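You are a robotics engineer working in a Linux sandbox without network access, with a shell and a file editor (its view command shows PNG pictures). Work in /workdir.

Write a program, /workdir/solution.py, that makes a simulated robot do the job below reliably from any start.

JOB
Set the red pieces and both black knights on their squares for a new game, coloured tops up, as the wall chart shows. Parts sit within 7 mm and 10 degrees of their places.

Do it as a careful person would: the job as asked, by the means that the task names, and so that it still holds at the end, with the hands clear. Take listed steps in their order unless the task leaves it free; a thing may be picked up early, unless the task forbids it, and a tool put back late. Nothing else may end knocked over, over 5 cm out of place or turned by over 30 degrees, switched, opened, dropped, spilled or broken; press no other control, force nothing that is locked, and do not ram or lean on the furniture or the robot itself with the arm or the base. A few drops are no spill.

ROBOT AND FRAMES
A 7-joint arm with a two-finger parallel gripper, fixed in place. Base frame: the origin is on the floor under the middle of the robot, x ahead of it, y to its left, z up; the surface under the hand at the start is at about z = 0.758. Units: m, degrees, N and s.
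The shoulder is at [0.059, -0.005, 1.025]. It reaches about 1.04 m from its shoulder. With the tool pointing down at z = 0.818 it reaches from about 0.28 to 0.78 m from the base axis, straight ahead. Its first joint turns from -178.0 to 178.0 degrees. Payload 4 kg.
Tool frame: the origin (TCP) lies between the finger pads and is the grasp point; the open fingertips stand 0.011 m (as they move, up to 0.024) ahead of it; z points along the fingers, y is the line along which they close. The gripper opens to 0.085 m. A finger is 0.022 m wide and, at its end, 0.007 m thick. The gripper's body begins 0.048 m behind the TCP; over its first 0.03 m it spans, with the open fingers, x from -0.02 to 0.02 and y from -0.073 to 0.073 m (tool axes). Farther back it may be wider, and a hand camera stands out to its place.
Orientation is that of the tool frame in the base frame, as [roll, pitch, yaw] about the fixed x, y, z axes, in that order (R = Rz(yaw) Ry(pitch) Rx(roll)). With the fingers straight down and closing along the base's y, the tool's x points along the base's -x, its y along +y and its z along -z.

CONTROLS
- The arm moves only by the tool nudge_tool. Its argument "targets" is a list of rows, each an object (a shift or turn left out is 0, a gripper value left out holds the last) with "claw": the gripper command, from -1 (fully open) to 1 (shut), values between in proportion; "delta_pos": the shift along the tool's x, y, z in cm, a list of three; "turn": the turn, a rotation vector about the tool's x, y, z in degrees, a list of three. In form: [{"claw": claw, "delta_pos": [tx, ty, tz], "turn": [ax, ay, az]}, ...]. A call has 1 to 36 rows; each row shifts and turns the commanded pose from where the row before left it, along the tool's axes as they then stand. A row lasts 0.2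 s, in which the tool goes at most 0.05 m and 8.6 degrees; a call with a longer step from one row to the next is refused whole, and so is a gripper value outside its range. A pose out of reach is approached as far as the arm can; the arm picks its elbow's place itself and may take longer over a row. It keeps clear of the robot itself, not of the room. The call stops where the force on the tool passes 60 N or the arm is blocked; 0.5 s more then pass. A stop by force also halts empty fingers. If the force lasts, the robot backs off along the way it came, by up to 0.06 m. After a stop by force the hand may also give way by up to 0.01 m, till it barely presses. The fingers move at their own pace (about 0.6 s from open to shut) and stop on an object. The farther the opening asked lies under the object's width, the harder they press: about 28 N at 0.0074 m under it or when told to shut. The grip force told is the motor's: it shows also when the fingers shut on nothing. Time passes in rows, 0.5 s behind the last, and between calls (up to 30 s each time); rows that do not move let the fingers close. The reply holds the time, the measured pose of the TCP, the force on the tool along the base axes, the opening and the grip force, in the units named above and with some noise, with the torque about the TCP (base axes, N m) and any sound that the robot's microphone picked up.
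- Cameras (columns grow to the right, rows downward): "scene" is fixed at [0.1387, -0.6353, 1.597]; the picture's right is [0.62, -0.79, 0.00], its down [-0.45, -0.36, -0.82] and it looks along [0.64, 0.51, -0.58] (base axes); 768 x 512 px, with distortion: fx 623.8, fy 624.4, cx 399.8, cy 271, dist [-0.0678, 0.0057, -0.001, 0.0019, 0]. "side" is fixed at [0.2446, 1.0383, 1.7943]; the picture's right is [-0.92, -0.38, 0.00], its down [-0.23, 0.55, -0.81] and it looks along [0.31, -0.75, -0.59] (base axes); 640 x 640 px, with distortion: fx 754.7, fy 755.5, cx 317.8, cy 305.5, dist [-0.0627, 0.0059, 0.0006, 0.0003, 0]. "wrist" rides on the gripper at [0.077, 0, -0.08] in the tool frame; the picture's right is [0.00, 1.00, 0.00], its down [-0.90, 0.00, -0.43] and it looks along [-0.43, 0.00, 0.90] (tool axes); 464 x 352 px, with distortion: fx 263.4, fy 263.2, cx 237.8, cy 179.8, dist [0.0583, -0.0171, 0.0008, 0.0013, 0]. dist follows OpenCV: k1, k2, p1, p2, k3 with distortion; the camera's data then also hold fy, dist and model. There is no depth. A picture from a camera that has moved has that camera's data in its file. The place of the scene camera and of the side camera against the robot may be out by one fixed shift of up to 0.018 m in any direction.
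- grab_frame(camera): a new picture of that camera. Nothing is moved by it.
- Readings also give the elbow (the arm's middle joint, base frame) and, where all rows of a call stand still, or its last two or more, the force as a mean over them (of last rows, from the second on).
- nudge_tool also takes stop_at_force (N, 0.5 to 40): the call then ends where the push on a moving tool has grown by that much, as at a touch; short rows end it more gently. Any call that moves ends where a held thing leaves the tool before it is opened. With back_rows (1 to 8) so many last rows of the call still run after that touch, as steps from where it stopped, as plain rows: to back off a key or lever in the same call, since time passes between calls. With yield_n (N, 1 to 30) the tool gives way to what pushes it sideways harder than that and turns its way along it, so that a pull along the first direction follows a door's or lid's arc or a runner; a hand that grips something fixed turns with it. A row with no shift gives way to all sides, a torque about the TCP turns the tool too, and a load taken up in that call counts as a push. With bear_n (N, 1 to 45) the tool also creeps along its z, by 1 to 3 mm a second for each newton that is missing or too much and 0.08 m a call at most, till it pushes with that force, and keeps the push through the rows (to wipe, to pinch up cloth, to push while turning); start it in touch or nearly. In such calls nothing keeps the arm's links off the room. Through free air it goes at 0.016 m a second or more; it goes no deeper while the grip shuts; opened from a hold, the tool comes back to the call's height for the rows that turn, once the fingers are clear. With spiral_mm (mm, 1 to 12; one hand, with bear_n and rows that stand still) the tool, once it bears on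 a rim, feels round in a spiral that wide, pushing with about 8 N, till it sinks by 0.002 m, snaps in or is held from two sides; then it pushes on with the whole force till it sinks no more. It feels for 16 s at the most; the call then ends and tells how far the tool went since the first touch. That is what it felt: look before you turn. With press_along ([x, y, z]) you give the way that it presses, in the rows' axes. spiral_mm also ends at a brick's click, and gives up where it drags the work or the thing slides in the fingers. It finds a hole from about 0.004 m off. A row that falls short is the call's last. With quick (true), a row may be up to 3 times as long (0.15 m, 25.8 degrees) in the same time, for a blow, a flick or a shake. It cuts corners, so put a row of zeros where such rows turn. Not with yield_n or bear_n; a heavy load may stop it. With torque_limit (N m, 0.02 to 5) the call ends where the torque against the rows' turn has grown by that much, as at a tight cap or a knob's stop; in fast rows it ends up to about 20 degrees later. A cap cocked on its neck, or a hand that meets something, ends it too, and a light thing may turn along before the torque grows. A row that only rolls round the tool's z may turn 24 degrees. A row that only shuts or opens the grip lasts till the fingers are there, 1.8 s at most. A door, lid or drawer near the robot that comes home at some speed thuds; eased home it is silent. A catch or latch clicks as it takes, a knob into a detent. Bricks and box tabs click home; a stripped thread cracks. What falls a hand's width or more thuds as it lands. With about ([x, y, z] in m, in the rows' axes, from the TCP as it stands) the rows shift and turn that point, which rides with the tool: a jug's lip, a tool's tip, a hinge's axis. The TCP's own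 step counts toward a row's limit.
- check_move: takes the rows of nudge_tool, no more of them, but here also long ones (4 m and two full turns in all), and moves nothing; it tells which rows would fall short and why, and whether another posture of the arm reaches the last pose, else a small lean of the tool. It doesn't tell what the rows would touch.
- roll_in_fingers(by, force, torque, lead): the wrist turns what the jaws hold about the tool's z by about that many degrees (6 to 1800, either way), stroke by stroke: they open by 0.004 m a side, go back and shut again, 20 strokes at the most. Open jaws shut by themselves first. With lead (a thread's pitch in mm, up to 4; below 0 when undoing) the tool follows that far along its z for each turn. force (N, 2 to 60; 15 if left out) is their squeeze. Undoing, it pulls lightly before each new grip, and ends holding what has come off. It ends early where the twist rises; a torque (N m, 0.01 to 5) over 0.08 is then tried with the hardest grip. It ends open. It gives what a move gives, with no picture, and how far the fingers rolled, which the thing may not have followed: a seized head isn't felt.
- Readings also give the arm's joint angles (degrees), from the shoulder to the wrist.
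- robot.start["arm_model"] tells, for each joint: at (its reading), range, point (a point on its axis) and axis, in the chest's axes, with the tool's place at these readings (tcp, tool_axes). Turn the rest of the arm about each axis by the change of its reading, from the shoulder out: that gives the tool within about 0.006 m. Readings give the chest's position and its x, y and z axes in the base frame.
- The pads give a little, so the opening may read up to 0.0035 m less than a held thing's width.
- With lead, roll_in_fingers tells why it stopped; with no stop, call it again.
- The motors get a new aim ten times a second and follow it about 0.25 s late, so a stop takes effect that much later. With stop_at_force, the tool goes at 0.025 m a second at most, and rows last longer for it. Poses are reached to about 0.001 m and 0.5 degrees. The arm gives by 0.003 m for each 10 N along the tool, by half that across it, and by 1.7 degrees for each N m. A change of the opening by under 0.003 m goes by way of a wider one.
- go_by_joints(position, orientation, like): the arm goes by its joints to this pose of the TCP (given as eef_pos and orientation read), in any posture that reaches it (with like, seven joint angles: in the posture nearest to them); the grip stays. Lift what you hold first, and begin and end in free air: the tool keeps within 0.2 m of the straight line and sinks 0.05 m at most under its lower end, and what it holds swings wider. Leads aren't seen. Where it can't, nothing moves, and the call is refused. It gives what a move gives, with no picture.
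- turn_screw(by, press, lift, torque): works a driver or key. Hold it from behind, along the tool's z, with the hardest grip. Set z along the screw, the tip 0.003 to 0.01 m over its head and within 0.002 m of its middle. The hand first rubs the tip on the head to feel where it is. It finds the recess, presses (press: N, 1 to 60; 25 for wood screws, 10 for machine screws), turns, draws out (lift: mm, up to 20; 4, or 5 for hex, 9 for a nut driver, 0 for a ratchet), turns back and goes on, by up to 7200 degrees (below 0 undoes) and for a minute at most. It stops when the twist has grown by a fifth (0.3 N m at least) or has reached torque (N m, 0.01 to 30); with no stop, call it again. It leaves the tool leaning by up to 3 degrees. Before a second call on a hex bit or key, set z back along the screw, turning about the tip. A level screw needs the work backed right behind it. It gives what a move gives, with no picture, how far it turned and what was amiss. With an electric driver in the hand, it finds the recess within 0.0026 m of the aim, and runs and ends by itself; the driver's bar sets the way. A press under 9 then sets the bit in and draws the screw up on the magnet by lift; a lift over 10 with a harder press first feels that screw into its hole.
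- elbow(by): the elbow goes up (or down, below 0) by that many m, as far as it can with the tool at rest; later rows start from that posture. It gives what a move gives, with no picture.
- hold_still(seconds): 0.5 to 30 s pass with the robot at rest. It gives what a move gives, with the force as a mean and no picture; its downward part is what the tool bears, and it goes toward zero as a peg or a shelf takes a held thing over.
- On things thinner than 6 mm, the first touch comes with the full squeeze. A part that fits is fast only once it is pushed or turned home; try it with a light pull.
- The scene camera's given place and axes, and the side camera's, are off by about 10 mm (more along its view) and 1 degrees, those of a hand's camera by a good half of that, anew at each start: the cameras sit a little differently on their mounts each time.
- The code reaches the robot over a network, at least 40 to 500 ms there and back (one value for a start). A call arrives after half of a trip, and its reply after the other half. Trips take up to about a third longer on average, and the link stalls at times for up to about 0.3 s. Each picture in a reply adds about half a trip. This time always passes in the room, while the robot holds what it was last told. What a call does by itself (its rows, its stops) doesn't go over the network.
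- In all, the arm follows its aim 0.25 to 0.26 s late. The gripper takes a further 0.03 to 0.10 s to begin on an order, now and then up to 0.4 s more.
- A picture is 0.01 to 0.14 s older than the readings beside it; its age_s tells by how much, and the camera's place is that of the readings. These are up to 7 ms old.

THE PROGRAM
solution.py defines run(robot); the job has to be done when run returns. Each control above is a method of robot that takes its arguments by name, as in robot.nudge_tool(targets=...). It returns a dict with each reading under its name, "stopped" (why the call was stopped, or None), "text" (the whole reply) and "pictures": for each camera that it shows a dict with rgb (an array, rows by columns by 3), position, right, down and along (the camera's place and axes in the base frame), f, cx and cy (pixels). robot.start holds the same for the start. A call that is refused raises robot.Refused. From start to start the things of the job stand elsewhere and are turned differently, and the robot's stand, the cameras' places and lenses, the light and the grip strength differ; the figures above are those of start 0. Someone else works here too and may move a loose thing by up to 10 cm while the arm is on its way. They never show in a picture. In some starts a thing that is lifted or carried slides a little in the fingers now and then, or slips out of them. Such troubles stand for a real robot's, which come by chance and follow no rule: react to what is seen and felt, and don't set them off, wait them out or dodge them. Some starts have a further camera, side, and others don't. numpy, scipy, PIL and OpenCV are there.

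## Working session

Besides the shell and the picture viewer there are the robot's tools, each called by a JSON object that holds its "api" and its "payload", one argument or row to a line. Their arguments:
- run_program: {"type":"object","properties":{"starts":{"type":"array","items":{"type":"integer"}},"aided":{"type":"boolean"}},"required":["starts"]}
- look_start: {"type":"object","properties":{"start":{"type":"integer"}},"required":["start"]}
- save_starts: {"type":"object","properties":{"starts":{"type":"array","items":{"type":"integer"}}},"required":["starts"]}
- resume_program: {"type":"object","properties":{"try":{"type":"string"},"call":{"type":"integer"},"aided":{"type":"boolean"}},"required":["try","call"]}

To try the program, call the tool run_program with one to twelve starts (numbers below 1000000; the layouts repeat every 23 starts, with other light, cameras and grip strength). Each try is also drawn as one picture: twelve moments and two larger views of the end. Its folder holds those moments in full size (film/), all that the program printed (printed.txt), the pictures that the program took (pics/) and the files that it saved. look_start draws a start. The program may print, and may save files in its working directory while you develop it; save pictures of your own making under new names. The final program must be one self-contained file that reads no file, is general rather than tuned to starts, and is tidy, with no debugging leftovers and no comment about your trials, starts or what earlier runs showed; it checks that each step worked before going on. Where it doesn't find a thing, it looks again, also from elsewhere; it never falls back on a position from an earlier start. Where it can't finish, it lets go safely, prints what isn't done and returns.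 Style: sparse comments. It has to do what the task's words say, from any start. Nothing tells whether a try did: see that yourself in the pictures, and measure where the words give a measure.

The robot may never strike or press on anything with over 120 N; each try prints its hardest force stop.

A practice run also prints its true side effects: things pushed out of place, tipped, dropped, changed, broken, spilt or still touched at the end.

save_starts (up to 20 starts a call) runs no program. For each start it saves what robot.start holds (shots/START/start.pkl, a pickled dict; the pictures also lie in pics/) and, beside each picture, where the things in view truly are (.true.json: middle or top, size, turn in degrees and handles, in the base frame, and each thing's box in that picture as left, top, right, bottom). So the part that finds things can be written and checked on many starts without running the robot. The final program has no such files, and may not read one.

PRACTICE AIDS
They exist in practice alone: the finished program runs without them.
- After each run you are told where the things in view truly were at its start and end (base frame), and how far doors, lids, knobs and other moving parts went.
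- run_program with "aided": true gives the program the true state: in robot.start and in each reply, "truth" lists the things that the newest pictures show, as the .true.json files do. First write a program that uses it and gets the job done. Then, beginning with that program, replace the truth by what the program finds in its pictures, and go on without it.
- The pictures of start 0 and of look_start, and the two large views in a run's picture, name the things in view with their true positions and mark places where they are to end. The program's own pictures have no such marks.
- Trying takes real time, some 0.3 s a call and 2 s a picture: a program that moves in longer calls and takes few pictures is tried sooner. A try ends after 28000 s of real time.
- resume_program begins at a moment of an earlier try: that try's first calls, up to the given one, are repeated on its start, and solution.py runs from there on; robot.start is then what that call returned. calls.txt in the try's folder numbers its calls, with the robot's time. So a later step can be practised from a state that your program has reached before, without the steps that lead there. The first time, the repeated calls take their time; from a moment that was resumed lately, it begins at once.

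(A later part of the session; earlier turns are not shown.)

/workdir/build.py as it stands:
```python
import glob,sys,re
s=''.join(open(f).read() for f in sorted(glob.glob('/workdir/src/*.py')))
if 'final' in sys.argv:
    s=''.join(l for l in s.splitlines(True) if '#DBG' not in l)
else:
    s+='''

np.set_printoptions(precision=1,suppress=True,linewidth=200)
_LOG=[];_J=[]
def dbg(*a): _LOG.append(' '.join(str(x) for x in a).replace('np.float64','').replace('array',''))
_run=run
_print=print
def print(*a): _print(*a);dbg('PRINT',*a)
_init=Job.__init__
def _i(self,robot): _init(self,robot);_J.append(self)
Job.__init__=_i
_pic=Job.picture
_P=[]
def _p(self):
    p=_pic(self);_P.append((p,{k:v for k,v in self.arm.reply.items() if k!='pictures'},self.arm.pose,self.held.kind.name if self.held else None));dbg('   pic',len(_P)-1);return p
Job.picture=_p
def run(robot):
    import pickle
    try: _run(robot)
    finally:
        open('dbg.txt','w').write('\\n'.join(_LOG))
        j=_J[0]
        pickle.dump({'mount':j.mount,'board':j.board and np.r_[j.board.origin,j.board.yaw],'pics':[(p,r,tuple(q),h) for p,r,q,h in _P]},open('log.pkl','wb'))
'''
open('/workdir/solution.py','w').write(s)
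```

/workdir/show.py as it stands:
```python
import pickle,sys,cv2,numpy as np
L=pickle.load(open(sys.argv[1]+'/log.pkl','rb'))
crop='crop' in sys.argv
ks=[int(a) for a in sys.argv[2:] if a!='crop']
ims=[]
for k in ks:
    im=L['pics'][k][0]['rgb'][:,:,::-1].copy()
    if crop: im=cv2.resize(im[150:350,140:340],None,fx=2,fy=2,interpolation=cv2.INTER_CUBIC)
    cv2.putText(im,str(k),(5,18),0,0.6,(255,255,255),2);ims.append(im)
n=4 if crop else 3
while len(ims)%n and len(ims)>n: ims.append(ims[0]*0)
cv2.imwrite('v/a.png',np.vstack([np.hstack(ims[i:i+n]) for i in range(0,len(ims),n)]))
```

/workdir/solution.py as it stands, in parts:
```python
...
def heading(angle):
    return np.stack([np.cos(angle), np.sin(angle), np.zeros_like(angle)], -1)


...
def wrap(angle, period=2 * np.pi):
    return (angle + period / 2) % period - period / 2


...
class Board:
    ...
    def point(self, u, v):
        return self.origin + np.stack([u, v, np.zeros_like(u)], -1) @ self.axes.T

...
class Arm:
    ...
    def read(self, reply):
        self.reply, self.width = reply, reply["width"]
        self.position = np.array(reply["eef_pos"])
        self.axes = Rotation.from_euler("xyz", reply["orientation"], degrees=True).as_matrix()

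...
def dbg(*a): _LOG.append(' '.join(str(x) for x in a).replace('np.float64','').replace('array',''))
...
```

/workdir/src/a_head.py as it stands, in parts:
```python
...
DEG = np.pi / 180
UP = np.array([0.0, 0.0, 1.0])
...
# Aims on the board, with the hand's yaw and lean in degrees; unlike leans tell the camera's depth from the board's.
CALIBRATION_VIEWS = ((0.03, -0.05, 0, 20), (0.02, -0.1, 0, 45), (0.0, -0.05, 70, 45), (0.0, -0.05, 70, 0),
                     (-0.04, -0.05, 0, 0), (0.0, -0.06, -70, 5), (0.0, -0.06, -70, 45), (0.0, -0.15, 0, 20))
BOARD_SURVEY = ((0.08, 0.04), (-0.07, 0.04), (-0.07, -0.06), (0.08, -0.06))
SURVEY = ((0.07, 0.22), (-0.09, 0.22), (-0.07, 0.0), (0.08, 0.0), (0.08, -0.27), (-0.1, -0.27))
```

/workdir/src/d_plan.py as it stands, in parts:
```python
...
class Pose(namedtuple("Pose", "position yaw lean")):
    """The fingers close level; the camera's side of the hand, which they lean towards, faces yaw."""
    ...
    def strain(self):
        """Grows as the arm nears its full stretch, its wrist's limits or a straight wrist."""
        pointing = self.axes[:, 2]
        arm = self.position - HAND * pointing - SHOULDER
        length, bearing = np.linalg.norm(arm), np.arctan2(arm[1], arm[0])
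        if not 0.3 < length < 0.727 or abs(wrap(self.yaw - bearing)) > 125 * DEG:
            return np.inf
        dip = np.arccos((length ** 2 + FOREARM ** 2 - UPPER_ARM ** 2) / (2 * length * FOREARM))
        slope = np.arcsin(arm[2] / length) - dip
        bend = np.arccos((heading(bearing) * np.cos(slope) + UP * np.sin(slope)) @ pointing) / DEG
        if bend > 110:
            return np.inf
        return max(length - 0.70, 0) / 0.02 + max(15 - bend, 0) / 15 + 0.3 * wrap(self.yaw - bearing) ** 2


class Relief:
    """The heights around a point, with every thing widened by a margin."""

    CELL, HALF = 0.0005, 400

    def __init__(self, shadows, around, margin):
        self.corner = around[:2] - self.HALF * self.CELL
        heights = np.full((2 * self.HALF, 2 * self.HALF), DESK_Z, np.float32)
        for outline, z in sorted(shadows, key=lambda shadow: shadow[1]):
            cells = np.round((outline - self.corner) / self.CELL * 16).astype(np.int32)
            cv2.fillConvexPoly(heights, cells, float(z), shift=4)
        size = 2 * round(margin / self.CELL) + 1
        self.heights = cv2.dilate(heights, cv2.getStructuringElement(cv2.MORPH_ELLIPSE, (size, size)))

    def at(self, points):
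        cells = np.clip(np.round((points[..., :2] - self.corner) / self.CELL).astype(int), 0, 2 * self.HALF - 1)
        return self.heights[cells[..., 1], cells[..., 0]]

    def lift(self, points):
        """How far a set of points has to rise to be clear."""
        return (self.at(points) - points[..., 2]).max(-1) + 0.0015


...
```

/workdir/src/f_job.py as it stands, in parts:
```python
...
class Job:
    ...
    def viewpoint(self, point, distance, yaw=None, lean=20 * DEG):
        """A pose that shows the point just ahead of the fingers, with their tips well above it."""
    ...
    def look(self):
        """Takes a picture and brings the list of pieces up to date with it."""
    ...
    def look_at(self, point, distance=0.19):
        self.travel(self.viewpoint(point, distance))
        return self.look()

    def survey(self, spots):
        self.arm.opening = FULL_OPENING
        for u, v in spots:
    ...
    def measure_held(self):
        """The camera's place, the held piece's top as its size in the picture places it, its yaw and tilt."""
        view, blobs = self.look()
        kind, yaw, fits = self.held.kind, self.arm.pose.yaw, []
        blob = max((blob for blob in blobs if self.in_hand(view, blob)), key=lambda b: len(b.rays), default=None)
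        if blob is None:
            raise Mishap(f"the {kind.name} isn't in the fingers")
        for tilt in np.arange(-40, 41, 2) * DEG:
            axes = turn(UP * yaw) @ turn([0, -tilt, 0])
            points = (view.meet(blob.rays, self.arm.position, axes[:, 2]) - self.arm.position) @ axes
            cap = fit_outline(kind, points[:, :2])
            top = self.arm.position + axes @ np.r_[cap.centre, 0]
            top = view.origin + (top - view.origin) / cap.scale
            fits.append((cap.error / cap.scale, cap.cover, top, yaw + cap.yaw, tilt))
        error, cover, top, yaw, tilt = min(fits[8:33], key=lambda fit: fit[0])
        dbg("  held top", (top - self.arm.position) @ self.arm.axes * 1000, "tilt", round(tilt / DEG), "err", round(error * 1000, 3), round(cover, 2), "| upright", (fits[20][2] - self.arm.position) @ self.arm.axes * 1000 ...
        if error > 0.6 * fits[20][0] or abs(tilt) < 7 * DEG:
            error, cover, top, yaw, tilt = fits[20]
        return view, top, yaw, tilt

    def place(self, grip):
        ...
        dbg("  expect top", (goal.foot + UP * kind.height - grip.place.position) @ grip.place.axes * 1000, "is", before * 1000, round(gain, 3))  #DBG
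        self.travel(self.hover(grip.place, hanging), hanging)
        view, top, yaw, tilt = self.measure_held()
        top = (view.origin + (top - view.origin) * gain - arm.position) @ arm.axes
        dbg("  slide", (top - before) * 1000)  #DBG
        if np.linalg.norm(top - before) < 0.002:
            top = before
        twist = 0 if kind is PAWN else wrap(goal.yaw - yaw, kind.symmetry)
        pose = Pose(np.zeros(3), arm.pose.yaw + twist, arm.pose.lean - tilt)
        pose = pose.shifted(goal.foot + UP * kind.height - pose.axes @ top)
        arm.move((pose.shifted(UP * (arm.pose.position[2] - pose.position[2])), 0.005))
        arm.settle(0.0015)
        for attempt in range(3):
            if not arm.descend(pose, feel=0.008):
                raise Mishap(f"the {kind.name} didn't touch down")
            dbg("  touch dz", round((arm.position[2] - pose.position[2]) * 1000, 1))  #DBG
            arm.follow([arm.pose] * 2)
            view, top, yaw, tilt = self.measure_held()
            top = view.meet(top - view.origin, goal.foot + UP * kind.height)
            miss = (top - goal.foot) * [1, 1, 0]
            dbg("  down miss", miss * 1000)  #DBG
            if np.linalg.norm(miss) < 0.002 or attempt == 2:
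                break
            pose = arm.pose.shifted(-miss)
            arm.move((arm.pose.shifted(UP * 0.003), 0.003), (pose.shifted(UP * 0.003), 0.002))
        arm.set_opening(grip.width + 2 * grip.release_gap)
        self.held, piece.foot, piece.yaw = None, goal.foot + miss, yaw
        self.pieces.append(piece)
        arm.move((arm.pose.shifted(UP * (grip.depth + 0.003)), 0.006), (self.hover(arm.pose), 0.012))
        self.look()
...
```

View /workdir/runs/008_start3/film.png

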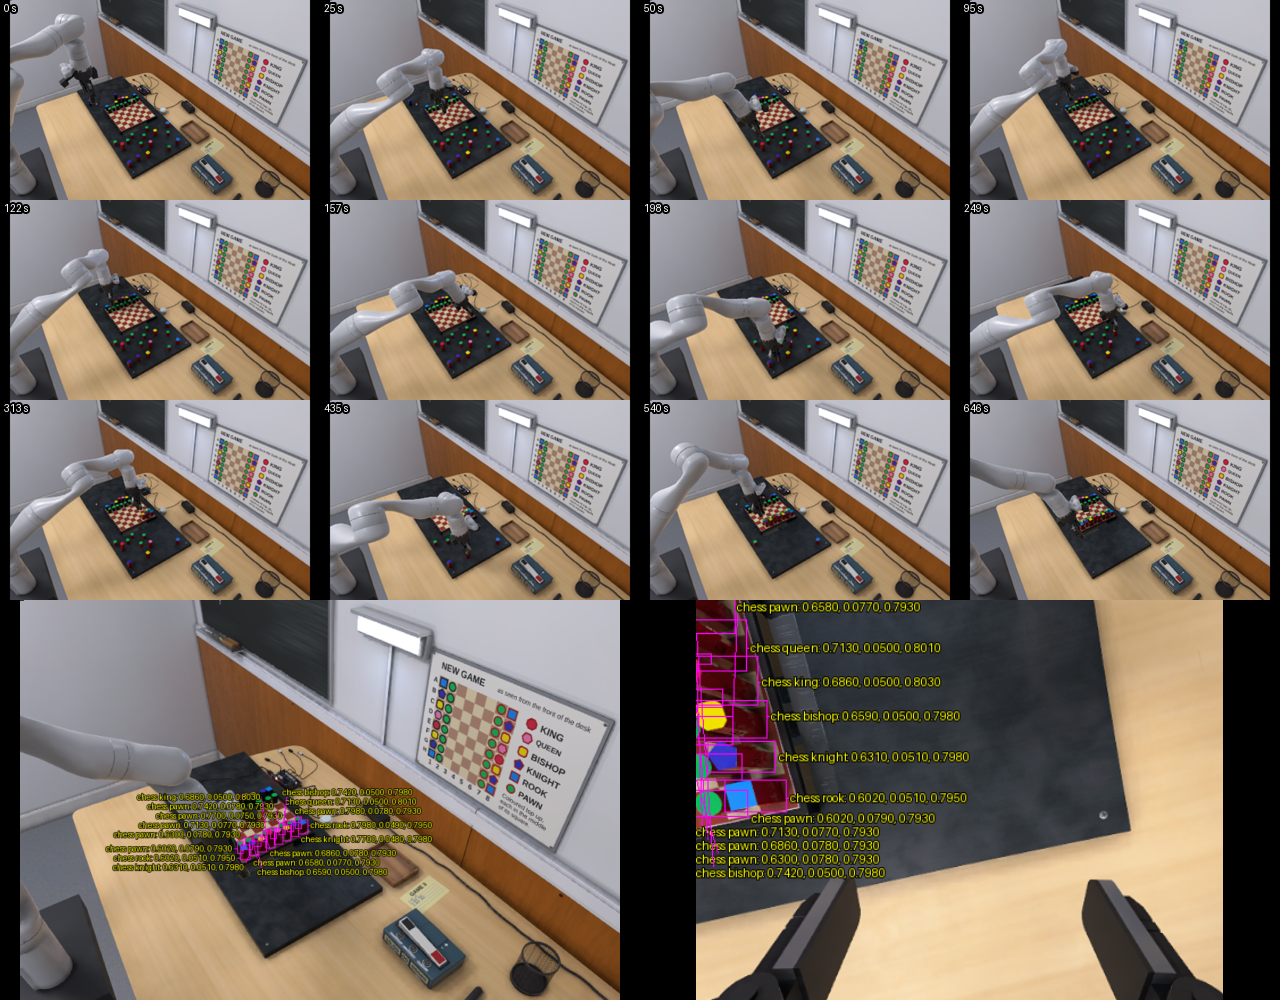

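```bash
cd /workdir && grep "slide\|touch\|after\|PRINT\|gone" runs/008_start3/dbg.txt | awk '{printf "%s |", $0} /after/{print ""}' | cut -c1-170; python3 - <<'E'
import re,numpy as np
J=[eval(re.search(r' j (\[.*?\])',l).group(1)) for l in open('/workdir/runs/008_start3/dbg.txt') if ' j [' in l]
J=np.array(J);print(J[:10]);print(J[10:].min(0),J[10:].max(0))
E
cat kin.py | head -40
```

```text
  slide [ 0.5  0.6 -0.9] |  touch dz 0.0 |  after [0.1 0.3 0. ] 0.7 True |
  slide [-3.2  0.2  4.4] |  touch dz -3.1 |  touch dz 0.1 |  after [7.7 1.1 0. ] -0.8 True |
  slide [0.  0.1 0.1] |  touch dz 0.0 |  after [-0.3  0.2  0. ] 0.8 True |
  slide [-0.4  0.1 -0.4] |  touch dz 1.1 |  after [-0.3 -0.4  0. ] 0.1 True |
  slide [-0.2 -0.3  0.8] |  touch dz 0.6 |  after [0.1 0.3 0. ] 0.3 True |
  slide [ 0.1  0.3 -1.1] |  touch dz 0.6 |  after [-1.  -0.5  0. ] 0.9 True |
  slide [0.  0.3 0.3] |  touch dz 0.1 |  after [ 0.2 -2.5  0. ] 6.9 True |
  slide [-3.8  0.2  4.5] |  touch dz -3.6 |  touch dz -0.1 |  after [7.4 0.  0. ] 1.3 True |
  slide [ 0.3  0.  -0.6] |  touch dz -0.0 |  after [-0.3  0.4  0. ] -0.5 True |
  slide [-0.5 -0.1  0.8] |  touch dz 1.0 |  after [0.4 0.8 0. ] 7.4 True |
  slide [-1.3 -0.2  1.3] |  touch dz 1.2 |  after [-1.4 -0.1  0. ] 0.1 True |
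  slide [-0.7  0.4 -0.1] |  touch dz 1.2 |  after [-1.2 -0.1  0. ] -0.4 True |
  slide [-0.7  0.4  0.9] |  touch dz 1.1 |  after [ 0.1 -0.4  0. ] -5.5 True |
  slide [-0.4  0.4 -0. ] |  touch dz 0.9 |  after [-0.3 -0.7  0. ] 1.2 True |
  slide [-0.6  0.   0.3] |  touch dz 1.1 |  after [0.6 0.2 0. ] 2.0 True |
  slide [ 0.1 -0.1  0.6] |  touch dz 1.0 |  after [ 0.6 -0.7  0. ] -3.0 True |
  slide [-0.  -0.1 -0.3] |  touch dz 1.0 |  after [-0.  -0.3  0. ] 0.5 True |
  slide [-0.7  0.2  0.9] |  touch dz 0.8 |  after [0.4 0.1 0. ] 3.6 True |
  slide [-3.8  0.4  3.5] |  touch dz -4.2 |  after [9.4 1.5 0. ] -1.8 True |
  slide [ 5.8 -0.2 -5. ] |  touch dz 5.6 |  touch dz 0.0 |  after [0.3 0.4 0. ] -0.7 True |
  slide [-0.  -0.2  0.4] |  touch dz 1.0 |  touch dz 0.0 |  after [ 0.1 -1.1  0. ] 6.0 True |
PRINT open: [] |
[[  11.8   33.3   -5.2   77.7    4.4   49.2   -3.2]
 [  12.3   37.4    2.1   90.8    4.8   32.1  -14.4]
 [  22.1   32.    18.8  129.6    6.4  -25.2  -17. ]
 [ -54.3   87.7  -95.7   78.8   55.1   65.    51.1]
 [ -15.3   67.9  -74.3   53.5   63.2   91.2   34.6]
 [ -17.3   59.7  -65.6   69.1   52.6   81.5  -42.1]
 [  -4.4   59.4  -49.4   54.8   46.5   81.7 -105.3]
 [  26.8   65.4  -29.4   52.4   66.    94.8 -127.5]
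 [ -38.5   54.6  -69.3   97.1   71.7   55.5  -53.2]
 [   6.5   64.7  -70.9   51.5   67.9   74.2  -27.8]]
[ -64.6   24.8  -78.5   26.8   43.1   19.7 -113.1] [ 13.8  75.2 -28.8 127.6 112.7  86.7  -8.7]
import numpy as np,pickle
from scipy.spatial.transform import Rotation as Rot
s=pickle.load(open('shots/0/start.pkl','rb'))
M=s['arm_model']
def fk(q):
    R=np.eye(3);t=np.zeros(3);pts=[];ax=[]
    for i in range(7):
        p=R@np.array(M['point'][i])+t;a=R@np.array(M['axis'][i]);a/=np.linalg.norm(a)
        pts.append(p);ax.append(a)
        Q=Rot.from_rotvec(a*np.radians(q[i]-M['at'][i])).as_matrix()
        R=Q@R;t=Q@(t-p)+p
    return R@np.array(M['tcp'])+t+np.array(s['chest position']),R@np.array(M['tool_axes']).T,np.array(pts)+np.array(s['chest position']),np.array(ax)
if __name__=='__main__':
    np.set_printoptions(precision=4,suppress=True)
    for q in [[0]*7,[0,40,0,60,0,80,0],[0,40,0,60,0,80,90],[0,40,0,60,0,80,175]]:
        p,R,pts,ax=fk(q);print(q,p,'\n',R)
    print(fk([0]*7)[2:])
    for i in range(23):
        s2=pickle.load(open(f'shots/{i}/start.pkl','rb'));print(i,s2['joint angles'],(fk(s2['joint angles'])[0]-s2['eef_pos']).round(4), s2['width'])
```

```bash
cd /workdir && python3 - <<'E'
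s=open('src/a_head.py').read()
i,j=s.index('CALIBRATION_VIEWS'),s.index('BOARD_SURVEY')
s=s[:i]+'''CALIBRATION_VIEWS = ((0.03, -0.05, 0, 20), (0.0, -0.05, 60, 0), (0.0, -0.05, 75, 40), (-0.04, -0.05, 0, -5),
                     (0.0, -0.06, -50, 0), (-0.02, -0.06, -60, 35), (0.0, -0.14, 0, 15))
'''+s[j:]
open('src/a_head.py','w').write(s)

s=open('src/d_plan.py').read()
i,j=s.index('        bend = np.arccos'),s.index('class Relief')
s=s[:i]+'''        along, under = (heading(bearing) * np.cos(a) + UP * np.sin(a) for a in (slope, slope - 90 * DEG))
        bend = np.arcsin(under @ pointing) / DEG
        if bend < 8 or along @ pointing < np.cos(110 * DEG):
            return np.inf
        return max(length - 0.70, 0) / 0.02 + max(22 - bend, 0) / 10 + 0.3 * wrap(self.yaw - bearing) ** 2


'''+s[j:]
open('src/d_plan.py','w').write(s)

s=open('src/f_job.py').read()
s=s.replace('''        if error > 0.6 * fits[20][0] or abs(tilt) < 7 * DEG:
            error, cover, top, yaw, tilt = fits[20]
''','''        error, cover, top, yaw, _ = fits[20]
''')
s=s.replace("arm.pose.lean - tilt)","arm.pose.lean)")
s=s.replace("np.linalg.norm(miss) < 0.002 or","np.linalg.norm(miss) < 0.0016 or")
s=s.replace('''                        self.look()
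                        self.robot.grab_frame(camera="scene")
                        self.held = None
''','''                        dbg(self.arm.reply["text"])
                        self.look()
                        self.robot.grab_frame(camera="scene")
                        self.held = None
''')
open('src/f_job.py','w').write(s)
E
python3 build.py && python3 - <<'E'
exec(open('/workdir/solution.py').read())
for y in (0.15,0.3):
  b=Board(.7,y,.777,0)
  for u,v,yaw,lean in CALIBRATION_VIEWS:
    p=Job.viewpoint(None,b.point(u,v),0.2,yaw*DEG,lean*DEG);print(p.position*1000,yaw,lean,round(p.lean/DEG),round(p.strain(),2))
for x in (.5,.6,.7,.8,.85):
  print(x,[round(Pose(np.array([x,0,.8]),0,l*DEG).strain(),1) for l in range(-30,50,10)])
E
```

```text
[667.8 100.  874.8] 0 20 20 0.01
[687.5  78.3 890.2] 60 0 0 0.26
[673.5   1.  870.4] 75 40 40 0.8
[645.  100.  891.9] 0 -5 -5 0.01
[683.9 109.2 890.2] -50 0 0 0.33
[634.3 169.1 871.7] -60 35 35 0.8
[646.6  10.  879.9] 0 15 15 0.0
[667.8 250.  874.8] 0 20 20 0.06
[687.5 228.3 890.2] 60 0 0 0.15
[673.5 151.  870.4] 75 40 40 0.57
[645.  250.  891.9] 0 -5 -5 0.05
[683.9 259.2 890.2] -50 0 0 0.48
[634.3 319.1 871.7] -60 35 35 0.99
[646.6 160.  879.9] 0 15 15 0.03
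0.5 [np.float64(0.0), np.float64(0.0), np.float64(0.0), np.float64(0.0), np.float64(0.2), inf, inf, inf]
0.6 [np.float64(0.0), np.float64(0.0), np.float64(0.0), np.float64(0.0), np.float64(0.0), np.float64(0.9), inf, inf]
0.7 [inf, inf, np.float64(0.0), np.float64(0.0), np.float64(0.0), np.float64(0.0), inf, inf]
0.8 [inf, inf, inf, inf, np.float64(0.0), np.float64(0.0), np.float64(0.2), inf]
0.85 [inf, inf, inf, inf, inf, np.float64(0.0), np.float64(0.0), np.float64(1.4)]
```

{"api": "run_program", "payload": {
  "starts": [0,1,2,4]
}}

```text
start 0: the program ran to its end; ended at 590 s after 365 calls; force stops 0; side effects: none; picture: runs/009_start0/film.png
truly, at the start (base frame, m): chess pawn middle [0.775, -0.13, 0.773], turned -83.0 degrees; chess pawn middle [0.584, 0.022, 0.773], turned -74.0 degrees; chess pawn middle [0.797, 0.014, 0.773], turned 114.0 degrees; chess pawn middle [0.55, -0.018, 0.773], turned 120.0 degrees; chess pawn middle [0.553, -0.094, 0.773], turned 131.0 degrees; chess pawn middle [0.739, -0.047, 0.773], turned -30.0 degrees; chess pawn middle [0.804, -0.035, 0.773], turned 175.0 degrees; chess pawn middle [0.593, -0.037, 0.773], turned -58.0 degrees; chess rook middle [0.698, -0.051, 0.775], turned -170.0 degrees; chess knight middle [0.643, -0.077, 0.778], turned -22.0 degrees; chess bishop middle [0.637, -0.143, 0.778], turned 134.0 degrees; chess queen middle [0.644, -0.006, 0.781], turned -160.0 degrees; chess king middle [0.694, -0.096, 0.783], turned -36.0 degrees; chess bishop middle [0.829, -0.135, 0.778], turned -123.0 degrees; chess knight middle [0.558, -0.153, 0.778], turned -135.0 degrees; chess rook middle [0.594, -0.111, 0.775], turned -93.0 degrees
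truly, at the end (base frame, m): chess pawn middle [0.742, 0.129, 0.793], turned -110.0 degrees; chess pawn middle [0.658, 0.128, 0.793], turned -123.0 degrees; chess pawn middle [0.771, 0.128, 0.793], turned 70.0 degrees; chess pawn middle [0.601, 0.129, 0.793], turned 42.0 degrees; chess pawn middle [0.629, 0.129, 0.793], turned 103.0 degrees; chess pawn middle [0.714, 0.129, 0.793], turned -8.0 degrees; chess pawn middle [0.798, 0.128, 0.793], turned 92.0 degrees; chess pawn middle [0.687, 0.128, 0.793], turned -32.0 degrees; chess rook middle [0.797, 0.099, 0.795], turned -179.0 degrees; chess knight middle [0.77, 0.101, 0.798], turned -18.0 degrees; chess bishop middle [0.658, 0.102, 0.798], turned 179.0 degrees; chess queen middle [0.714, 0.1, 0.801], turned -150.0 degrees; chess king middle [0.686, 0.1, 0.803], turned -56.0 degrees; chess bishop middle [0.743, 0.101, 0.798], turned -90.0 degrees; chess knight middle [0.631, 0.101, 0.798], turned -90.0 degrees; chess rook middle [0.603, 0.099, 0.795], turned -90.0 degrees
open: ['E8']

start 1: the program ran to its end; ended at 644 s after 389 calls; force stops 0; side effects: none; picture: runs/009_start1/film.png
truly, at the start (base frame, m): chess pawn middle [0.75, 0.024, 0.773], turned -59.0 degrees; chess pawn middle [0.536, -0.006, 0.773], turned -3.0 degrees; chess pawn middle [0.554, -0.057, 0.773], turned 100.0 degrees; chess pawn middle [0.606, -0.021, 0.773], turned -80.0 degrees; chess pawn middle [0.707, 0.028, 0.773], turned 78.0 degrees; chess pawn middle [0.655, 0.02, 0.773], turned -26.0 degrees; chess pawn middle [0.821, -0.01, 0.773], turned -108.0 degrees; chess pawn middle [0.675, 0.069, 0.773], turned -99.0 degrees; chess rook middle [0.834, 0.064, 0.775], turned -16.0 degrees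; chess knight middle [0.521, 0.031, 0.778], turned 0.0 degrees; chess bishop middle [0.74, -0.077, 0.778], turned 115.0 degrees; chess queen middle [0.825, -0.079, 0.781], turned 11.0 degrees; chess king middle [0.594, -0.112, 0.783], turned -58.0 degrees; chess bishop middle [0.619, -0.06, 0.778], turned 39.0 degrees; chess knight middle [0.545, -0.117, 0.778], turned -53.0 degrees; chess rook middle [0.733, -0.118, 0.775], turned -121.0 degrees
truly, at the end (base frame, m): chess pawn middle [0.769, 0.18, 0.793], turned -112.0 degrees; chess pawn middle [0.602, 0.18, 0.793], turned -90.0 degrees; chess pawn middle [0.63, 0.177, 0.793], turned 58.0 degrees; chess pawn middle [0.658, 0.178, 0.793], turned -119.0 degrees; chess pawn middle [0.743, 0.178, 0.793], turned 36.0 degrees; chess pawn middle [0.686, 0.179, 0.793], turned -10.0 degrees; chess pawn middle [0.798, 0.18, 0.793], turned -151.0 degrees; chess pawn middle [0.714, 0.179, 0.793], turned -84.0 degrees; chess rook middle [0.798, 0.149, 0.795], turned 1.0 degrees; chess knight middle [0.629, 0.151, 0.798], turned 54.0 degrees; chess bishop middle [0.742, 0.151, 0.798], turned 91.0 degrees; chess queen middle [0.714, 0.15, 0.801], turned 31.0 degrees; chess king middle [0.686, 0.151, 0.803], turned -46.0 degrees; chess bishop middle [0.658, 0.151, 0.798], turned 89.0 degrees; chess knight middle [0.771, 0.152, 0.798], turned -18.0 degrees; chess rook middle [0.603, 0.151, 0.795], turned -91.0 degrees
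open: []

start 2: the program ran to its end; ended at 566 s after 329 calls; force stops 0; side effects: none; picture: runs/009_start2/film.png
truly, at the start (base frame, m): chess pawn middle [0.545, 0.011, 0.773], turned 29.0 degrees; chess pawn middle [0.532, 0.08, 0.773], turned -86.0 degrees; chess pawn middle [0.772, 0.056, 0.773], turned 140.0 degrees; chess pawn middle [0.702, -0.045, 0.773], turned -28.0 degrees; chess pawn middle [0.755, 0.116, 0.773], turned -136.0 degrees; chess pawn middle [0.702, 0.03, 0.773], turned -167.0 degrees; chess pawn middle [0.784, -0.043, 0.773], turned -81.0 degrees; chess pawn middle [0.662, 0.052, 0.773], turned 9.0 degrees; chess rook middle [0.817, 0.081, 0.775], turned -110.0 degrees; chess knight middle [0.619, 0.049, 0.778], turned -34.0 degrees; chess bishop middle [0.696, 0.11, 0.778], turned 111.0 degrees; chess queen middle [0.57, 0.075, 0.781], turned 55.0 degrees; chess king middle [0.633, 0.109, 0.783], turned 132.0 degrees; chess bishop middle [0.574, -0.067, 0.778], turned -28.0 degrees; chess knight middle [0.619, -0.025, 0.778], turned -55.0 degrees; chess rook middle [0.662, -0.053, 0.775], turned 82.0 degrees
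truly, at the end (base frame, m): chess pawn middle [0.631, 0.227, 0.793], turned -22.0 degrees; chess pawn middle [0.604, 0.23, 0.793], turned -143.0 degrees; chess pawn middle [0.771, 0.228, 0.793], turned 117.0 degrees; chess pawn middle [0.714, 0.228, 0.793], turned -5.0 degrees; chess pawn middle [0.742, 0.228, 0.793], turned 164.0 degrees; chess pawn middle [0.687, 0.229, 0.793], turned -152.0 degrees; chess pawn middle [0.798, 0.23, 0.793], turned -8.0 degrees; chess pawn middle [0.659, 0.228, 0.793], turned -44.0 degrees; chess rook middle [0.797, 0.201, 0.795], turned -90.0 degrees; chess knight middle [0.771, 0.202, 0.798], turned -18.0 degrees; chess bishop middle [0.742, 0.2, 0.798], turned 92.0 degrees; chess queen middle [0.714, 0.201, 0.801], turned 90.0 degrees; chess king middle [0.687, 0.2, 0.803], turned 137.0 degrees; chess bishop middle [0.659, 0.201, 0.798], turned 1.0 degrees; chess knight middle [0.63, 0.201, 0.798], turned -16.0 degrees; chess rook middle [0.602, 0.201, 0.795], turned 90.0 degrees
open: []

start 4: the program ran to its end; ended at 645 s after 367 calls; force stops 0; side effects: none; picture: runs/009_start4/film.png
truly, at the start (base frame, m): chess pawn middle [0.703, 0.006, 0.773], turned 21.0 degrees; chess pawn middle [0.614, -0.032, 0.773], turned 122.0 degrees; chess pawn middle [0.522, -0.046, 0.773], turned -39.0 degrees; chess pawn middle [0.636, 0.021, 0.773], turned -149.0 degrees; chess pawn middle [0.554, -0.129, 0.773], turned 98.0 degrees; chess pawn middle [0.733, -0.059, 0.773], turned 93.0 degrees; chess pawn middle [0.781, -0.03, 0.773], turned -17.0 degrees; chess pawn middle [0.825, -0.024, 0.773], turned -97.0 degrees; chess rook middle [0.57, -0.077, 0.775], turned 132.0 degrees; chess knight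 middle [0.638, -0.118, 0.778], turned 146.0 degrees; chess bishop middle [0.801, -0.142, 0.778], turned 79.0 degrees; chess queen middle [0.562, -0.026, 0.781], turned 113.0 degrees; chess king middle [0.704, -0.154, 0.783], turned 142.0 degrees; chess bishop middle [0.562, 0.024, 0.778], turned 96.0 degrees; chess knight middle [0.798, -0.085, 0.778], turned -170.0 degrees; chess rook middle [0.67, -0.035, 0.775], turned 162.0 degrees
truly, at the end (base frame, m): chess pawn middle [0.714, 0.13, 0.793], turned 41.0 degrees; chess pawn middle [0.658, 0.13, 0.793], turned 81.0 degrees; chess pawn middle [0.601, 0.13, 0.793], turned -77.0 degrees; chess pawn middle [0.687, 0.129, 0.793], turned -139.0 degrees; chess pawn middle [0.63, 0.129, 0.793], turned 61.0 degrees; chess pawn middle [0.742, 0.13, 0.793], turned 60.0 degrees; chess pawn middle [0.798, 0.128, 0.793], turned -32.0 degrees; chess pawn middle [0.77, 0.128, 0.793], turned -138.0 degrees; chess rook middle [0.601, 0.101, 0.795], turned -180.0 degrees; chess knight middle [0.631, 0.1, 0.798], turned -162.0 degrees; chess bishop middle [0.742, 0.1, 0.798], turned 91.0 degrees; chess queen middle [0.713, 0.101, 0.801], turned 149.0 degrees; chess king middle [0.686, 0.101, 0.803], turned 134.0 degrees; chess bishop middle [0.659, 0.1, 0.798], turned 90.0 degrees; chess knight middle [0.77, 0.1, 0.798], turned -162.0 degrees; chess rook middle [0.798, 0.102, 0.795], turned -180.0 degrees
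A7: the pawn is no longer where it was
open: []
```

```bash
cd /workdir && cat > summ.py <<'E'
import sys,re,numpy as np
for d in sys.argv[1:]:
    print('#####',d);out=''
    L=open(d+'/dbg.txt').read().split('\n');pic=0
    for l in L:
        l=re.sub(r'\s+',' ',l).strip().replace('[ ','[').replace(' ]',']').replace(' 0.]',']')
        if l.startswith('pic'): pic=l.split()[1]
        elif l.startswith('=='): out+='\n'+l.split()[1]+f'@{int(pic)+1}'
        elif l.startswith('plan'): m=re.search(r'score (\S+) depth (\S+) lean (\S+) yaw (\S+)',l);out+=f' s{m[1]} d{float(m[2])*1000:.0f} l{m[3]} {m[4]}'
        elif l.startswith('held top'): out+=' t'+re.search(r'tilt (\S+)',l)[1]
        elif l.startswith('slide'): out+=' sl'+l[6:]
        elif l.startswith('touch'): out+=' dz'+l[9:]
        elif l.startswith('after'): out+=' A'+l[6:].replace(' True','')
        elif l.startswith(('PRINT','gone','calib','!')): out+=' <'+l[:170]+'>'
    print(out)
    J=np.array([eval(re.search(r' j (\[.*?\])',l).group(1)) for l in L if ' j [' in l]);print(J.min(0),J.max(0))
E
python3 summ.py runs/009_start{0,1,2,4}
```

```text
##### runs/009_start0
 <calibration [0.8 3.6 -0.3] [0.1 -0.6 -0.1] [699.8 199.5 777.4] -0.027710618042538653 [21, 21, 21, 15, 20, 21, 16]>
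B1@14 s5.8 d10 l20 11>-15 t-12 t-6 sl[0.3 0.4 -0.7] dz1.3 t-12 A[-0.1 -0.2] 0.1
G1@20 s4.3 d8 l5 3>18 t-4 t-4 sl[0.1 -0.1 -0.7] dz0.9 t-6 A[-0.9 0.1] -0.4
A8@26 s1.3 d17 l15 10>-0 t-2 t-4 sl[-0.6 -0.3 1.3] dz0.9 t-4 A[-0.5 -0.7] 0.3
A7@32 s3.6 d20 l30 22>-60 t-4 t-6 sl[-0.7 0.4 1.5] dz0.0 t-4 A[-0. -0.1] -5.0
B8@38 s0.8 d20 l10 -22>-18 t-2 t-2 sl[-0. 0.5 -0.1] dz0.9 t-2 A[0.2 -0.] -0.5
B7@44 s1.7 d20 l15 -1>-45 t-8 t-4 sl[-0.6 -0.1 1.4] dz1.1 t-6 A[1.4 -0.2] -3.9
C8@50 s0.3 d20 l20 -33>-0 t-8 t-6 sl[0.3 -0.2 -0.7] dz0.7 t-6 A[0.6 0.5] -0.0
C7@56 s2.5 d20 l10 -17>-45 t0 t2 sl[-0.5 -0.1 0.8] dz1.0 t2 A[0.5 0.6] -3.9
D7@62 s0.1 d20 l10 -6>15 t0 t0 sl[-1.5 0. 1.2] dz0.9 t-2 A[-0.4 0.7] -4.8
D8@68 s1.2 d14 l10 20>30 t-6 t-6 sl[0. -0.2 -0.1] dz1.0 t-6 A[0.5 0.3] -1.2
E7@74 s0.1 d20 l10 -11>15 t-2 t0 sl[-0.9 -0.2 1.7] dz1.0 t0 dz0.1 t0 A[1.1 0.] 4.7
E8@81 s0.7 d17 l10 7>-0 t-6 t-24 sl[12.4 -0. -11.5] dz14.6 t-4 dz-0.2 t-4 A[0.8 -0.8] -22.2
E8@88 s0.7 d17 l10 22>-0 t-6 t-24 sl[10. 0.7 -8.8] dz10.4 t-4 dz0.1 t-8 A[0. -0.6] -11.9
F8@95 s0.3 d20 l10 -46>-0 t-6 t-6 sl[-0.6 -0.2 -0.3] dz0.1 t-4 A[-0.2 1.8] -2.1
F7@101 s3.5 d20 l10 4>-45 t0 t-2 sl[-0.8 0.2 1.6] dz0.8 t-2 A[1.2 0.2] 3.1
G8@107 s0.6 d20 l10 -27>18 t-6 t-4 sl[-0.2 0. -0.5] dz1.0 t-4 A[0.1 0.4] 0.1
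G7@113 s2.5 d20 l10 -18>-45 t-4 t-2 sl[-0.6 0.4 1.2] dz1.1 t-2 A[-0.5 0.2] -3.0
H8@119 s0.4 d20 l10 -3>-0 t-6 t-6 sl[-1.3 0.3 1.4] dz0.2 t-4 A[0.8 -1.2] 0.1
H7@125 s2.9 d20 l15 33>-45 t-6 t-2 sl[-0.6 0.2 1.6] dz1.0 t-4 A[-0.7 0.9] -0.0 <PRINT open: ['E8']>
[-35.1  17.6 -44.3  28.1 -11.8  20.  -94.7] [ 53.1  75.   37.7 118.5  13.2  78.8  87. ]
##### runs/009_start1
 <calibration [2.4 4.7 1.6] [0.4 0.3 -0.4] [699.5 250.4 777.4] -0.07264975463053437 [21, 21, 21, 15, 20, 21, 16]>
B1@14 s6.0 d8 l30 44>-18 t-4 t-16 sl[1. 0.7 -2.3] dz3.6 t-16 A[0.4 -0.2] -0.5
G1@20 s4.2 d8 l5 55>18 t0 t-4 sl[-0.5 -0.1 -0.2] dz1.1 t-6 dz0.0 t-6 A[0. -0.8] -0.6
A8@27 s0.5 d20 l20 -16>-0 t-8 t-6 sl[0.1 -0.1 1.] dz1.2 t-10 A[0.3 -0.6] 0.4
A7@33 s5.3 d20 l20 -3>-45 t-2 t2 sl[-0.9 0.5 1.1] dz0.9 t0 A[-0.1 0.5] 1.8
B8@39 s0.7 d20 l10 -18>18 t-8 t-4 sl[0.1 -0.5 0.1] dz0.9 t-4 dz-0.1 t-4 A[0.6 0.9] -0.3
B7@46 s3.0 d20 l20 8>-45 t-2 t2 sl[-1.5 0.5 1.5] dz-1.8 t4 A[-1.3 0.2] -3.2
C8@52 s0.3 d20 l5 25>-0 t-4 t-6 sl[-1.5 0. 0.9] dz1.0 t-2 dz-0.1 t-2 A[-0.6 0.8] 0.0
C7@59 s2.7 d20 l15 -3>-45 t2 t6 sl[-0.9 0.5 1.5] dz-0.3 t6 A[0.7 -0.1] 3.8
D7@65 s0.2 d20 l15 1>15 t-4 t0 sl[-0.7 -0.1 1.1] dz1.1 t-4 A[-0.3 1.4] 6.9
D8@71 s1.5 d14 l25 10>30 t-8 t-10 sl[-0.3 0.1 0.2] dz1.0 t-10 dz0.0 t-10 dz0.1 t-10 A[0.2 0.2] -0.3
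E7@79 s0.1 d20 l10 -1>15 t-2 t-2 sl[-0.8 0.1 1.4] dz1.1 t-2 dz-0.1 t-2 A[-0.2 0.3] -3.9
E8@86 s0.6 d20 l0 -14>-0 t-6 t-4 sl[0.6 0.1 -0.5] dz1.2 t-2 dz-0.2 t-2 A[-0.3 0.6] -1.1
F8@93 s0.4 d20 l10 -51>-0 t-4 t-6 sl[0.3 -0.3] dz0.9 t-4 A[-0.1 0.8] -0.9
F7@99 s2.6 d20 l10 -6>-45 t-4 t-4 sl[-1. 0.5 1.2] dz0.8 t-4 dz0.2 t-4 A[-0.4 -0.6] -0.8
G8@106 s0.8 d20 l10 -36>18 t-12 t-4 sl[0.6 -0.7 -0.9] dz1.0 t-6 A[-0.4 -0.2] -0.4
G7@112 s2.6 d20 l10 -4>-45 t-6 t-2 sl[-0.6 0.8 0.6] dz0.8 t0 A[0.5 -0.9] 7.2
H8@118 s0.4 d20 l10 -31>-0 t-4 t-6 sl[-0.2 -0.3 0.4] dz0.8 t-6 A[1. 0.6] -0.5
H7@124 s4.0 d20 l15 42>-45 t-2 t0 sl[-1.7 1. 1.] dz-0.2 t2 dz-0.2 t-2 dz0.0 t0 A[0.2 0.1] -2.8 <PRINT open: []>
[-31.1  15.7 -45.2  26.  -12.1  19.3 -97.2] [ 54.3  71.2  33.8 122.4  14.8  81.1  82.4]
##### runs/009_start2
 <calibration [-3.1 3. 3.5] [0.5 -0.4 0.1] [699.8 299.2 776.4] -0.06329576406834665 [21, 21, 21, 15, 21, 21, 17]>
B1@14 s7.1 d8 l30 29>-18 t-10 t-6 sl[0.7 -0.1 -0.] dz1.1 t-6 A[0.9 -0.8] 0.2
G1@20 s4.4 d8 l10 65>-18 t-4 t-8 sl[1.1 -0.] dz1.0 t-10 A[0.8 0.7] -1.1
A8@26 s0.6 d20 l20 -21>-0 t-14 t-10 sl[-0.5 -0.3 0.2] dz0.9 t-8 A[-1. 1.1] -0.1
A7@32 s6.6 d10 l25 2>75 t-10 t-24 sl[-2.6 -0.2 2.1] dz-2.1 t16 A[0.5 0.2] 4.6
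B8@38 s0.7 d20 l15 2>18 t-6 t-4 sl[-0.5 -0.3 -0.1] dz0.1 t-4 A[0.4 0.4] 0.1
B7@44 s3.8 d17 l30 -23>-45 t-10 t-18 sl[-0.8 -0.2 1.8] dz2.4 t-16 A[0.6 -0.3] 4.3
C8@50 s0.2 d20 l10 22>-0 t-4 t-8 sl[-1.5 0.2 4.4] dz-1.1 t-6 A[-0.1 -0.7] 1.7
C7@56 s3.0 d20 l15 15>-45 t-2 t4 sl[-0.6 0.2 1.9] dz0.2 t4 A[0.8 -0.4] -3.0
D7@62 s0.1 d20 l10 -8>15 t-4 t-2 sl[-1.1 0. 1.5] dz0.9 t-4 A[0.2 -0.4] -4.7
D8@68 s1.6 d14 l10 -6>30 t-12 t-10 sl[-1. -0.4 0.8] dz3.2 t-12 A[-0.6 0.1] 0.1
E7@74 s0.2 d20 l15 0>15 t-4 t-8 sl[-1.6 0.1 2.3] dz-1.7 t-6 A[1.1 0.7] -2.9
E8@80 s0.7 d20 l0 -5>-0 t-6 t-6 sl[-0.7 -0. 0.7] dz1.2 t-6 A[0.5 0.4] 2.3
F8@86 s0.2 d20 l10 -28>-0 t-4 t-6 sl[-0.3 -0.1 0.1] dz1.3 t-2 A[1.1 0.3] 1.5
F7@92 s2.6 d20 l10 8>-45 t-6 t-2 sl[-0.2 -0.2 1.] dz1.3 t-4 A[0.6 0.] -1.9
G8@98 s0.6 d20 l10 -19>18 t-4 t-2 sl[-0.6 -0. -0.1] dz1.0 t-2 A[-0.6 0.] 1.6
G7@104 s2.7 d20 l10 5>-45 t-4 t-2 sl[0. 0.7 0.9] dz0.7 t0 A[0.9 -0.8] -5.6
H8@110 s0.4 d20 l10 -8>-0 t-4 t-6 sl[-0.5 -0. 0.5] dz1.0 t-6 A[-0.4 0.4] 0.1
H7@116 s4.9 d20 l10 12>-45 t0 t0 sl[-0.5 0.3 1.4] dz1.1 t0 A[1.8 -0.2] -6.7 <PRINT open: []>
[-27.7  17.2 -46.3  17.7 -11.5  21.4 -99.1] [ 53.9  74.8  33.4 120.1  16.7  84.5  78.7]
##### runs/009_start4
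 <calibration [2.4 -2.8 6.4] [-0.9 0.3 -0.2] [700.2 200.6 777.1] -0.07656475323452497 [21, 21, 21, 15, 20, 21, 18]>
B1@14 s5.8 d10 l20 56>-15 t-6 t-10 sl[-0.3 -0.1 -0.3] dz0.5 t-14 A[-0.2 0.8] 1.1
G1@20 s4.2 d8 l5 58>18 t-4 t-6 sl[0.9 -0.1 -1.1] dz0.9 t-6 A[-0.5 0.7] -0.0
A8@26 s0.4 d20 l15 -18>-0 t-6 t-8 sl[-0.4 0.2 1.] dz1.0 t-10 A[0.2 1.4] 0.3
A7@32 s4.6 d17 l30 -0>-60 <PRINT A7: the pawn is no longer where it was>
A7@40 s4.4 d20 l35 -45>-60 t4 t10 sl[-0.2 0.4 0.7] dz1.0 t2 A[-0.3 -0.7] -2.6
B8@46 s0.8 d20 l15 10>18 t-6 t-2 sl[0.1 0.3 -0.1] dz0.9 t-2 A[-0.3 0.8] -0.4
B7@52 s2.7 d20 l15 -4>-45 t0 t4 sl[-0.9 0.6 0.9] dz1.0 t2 A[0.4 -0.] 5.4
C8@58 s0.2 d20 l15 -11>-0 t-6 t-6 sl[-0.7 0. 1.2] dz1.2 t-6 A[0.2 0.3] -0.1
C7@64 s2.5 d20 l10 -11>-45 t-2 t-2 sl[-1.6 0.1 0.9] dz0.9 t-2 A[-0.6 1.4] -2.3
D7@70 s0.1 d20 l10 -5>15 t-2 t-4 sl[-0.1 0.3 0.7] dz1.0 t-2 A[-0.5 1.1] 2.8
D8@76 s1.6 d14 l10 -8>30 t-8 t-12 sl[-0.4 0.5 1.4] dz1.0 t-10 A[-0.7 1.2] -1.2
E7@82 s0.2 d20 l15 5>15 t-4 t-2 sl[-0.6 -0.2 0.8] dz1.0 t-2 A[0.9 0.2] -3.4
E8@88 s0.7 d20 l0 6>-0 t-4 t-4 sl[-0.1 0.1 0.1] dz1.0 t-4 dz0.0 t-4 A[-0.2 0.5] -0.8
F8@95 s0.2 d20 l10 6>-0 t-2 t-4 sl[-1.1 -0. 1.2] dz0.9 t-2 A[0.9 0.] -0.7
F7@101 s1.9 d20 l10 -3>-45 t-4 t-2 sl[-1.3 0.2 0.2] dz0.6 t-4 A[0.2 1.6] 1.8
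G8@107 s0.6 d20 l10 -34>18 t0 t0 sl[1.3 -0.2 -1.] dz0.9 t0 A[0.9 0.5] 0.3
G7@113 s2.5 d20 l10 -7>-45 t-4 t-2 sl[-0.8 0.1 0.6] dz1.0 t-4 dz0.0 t-2 A[-0. 0.6] 5.2
H8@120 s0.5 d20 l10 -48>-0 t-8 t-6 sl[0.2 0.1 -0.1] dz0.9 t-6 A[-0.4 0.3] 0.1
H7@126 s4.8 d20 l10 -7>-45 t-4 t-2 sl[-0.6 0.4 0.3] dz0.9 t-2 A[-0.8 -0.2] 3.4 <PRINT open: []>
[-35.   17.1 -45.2  29.  -11.1  19.8 -95.3] [ 52.8  75.1  35.8 121.9  18.7  79.2  85.9]
```

```bash
cd /workdir && python3 show.py runs/009_start0 crop 83 84 85 86 90 91 92 93; cp v/a.png v/b.png; python3 show.py runs/009_start4 32 33 40; grep -A14 "pic 83$" runs/009_start0/dbg.txt | cut -c1-170;  grep -A4 "pic 32$" runs/009_start4/dbg.txt | cut -c1-170; grep -A1 "pic 33$" runs/009_start4/dbg.txt
```

```text
   pic 83
  held top [ 0.2  0.4 10.6] tilt -6 err 0.099 1.0 | upright [2.1 0.4 8.1] 0.18 yaw 0.3
  expect top [3.  0.  7.3] is [2.7 0.4 7.3] 0.991
   rows 17 miss [-1.3  1.7 -1.8] [-0.1 -0.1 -0.4] w 0.0186 j [10.1, 43.6, 0.0, 70.8, 2.2, 55.9, -10.8]  
   pic 84
  held top [11.4  0.3  1.3] tilt -24 err 0.677 0.37 | upright [14.6  0.4 -3.5] 0.765 yaw -21.9
  slide [ 12.4  -0.  -11.5]
   rows 6 miss [ 1.4 -1.   0.8] [-0.  -0.   0.1] w 0.0186 j [3.2, 42.9, -7.9, 72.5, 3.7, 55.2, 11.3]  
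   rows 3 miss [ 0.2 -0.1  0.4] [-0.  -0.   0.1] w 0.0186 j [3.3, 42.8, -7.9, 72.7, 3.7, 55.1, 11.2]  
   rows 27 miss [ 0.3  0.4 22.6] [-0.  -0.   0.1] w 0.0186 j [3.5, 47.0, -7.4, 76.7, 4.2, 46.9, 11.0] stopped in row 15: the force on the tool changed by as much as was a
  touch dz 14.6
   rows 2 miss [-0.2  0.   0.1] [-0. -0. -0.] w 0.0186 j [3.5, 47.0, -7.4, 76.7, 4.2, 46.9, 11.0]  
   pic 85
  held top [ 0.6  0.4 10.3] tilt -4 err 0.113 1.0 | upright [1.9 0.4 8.6] 0.157 yaw 1.3
  down miss [-9.8 -3.5  0. ]
   pic 32
  plan [825.5 -23.4 758.1] score 4.6 depth 0.017 lean 30 yaw -0>-60 gaps 0.005 0.0025 goal [0. 2. 0.] 0
   rows 4 miss [ 0.2 -0.6 -0.3] [-0. -0.  0.] w 0.0285 j [-5.8, 53.3, -7.0, 70.4, 9.2, 26.8, -4.2]  
   pic 33
  hover shift [0. 0. 0.] 0.0 False
   pic 33
  hover shift [0. 0. 0.] 0.0 False
```

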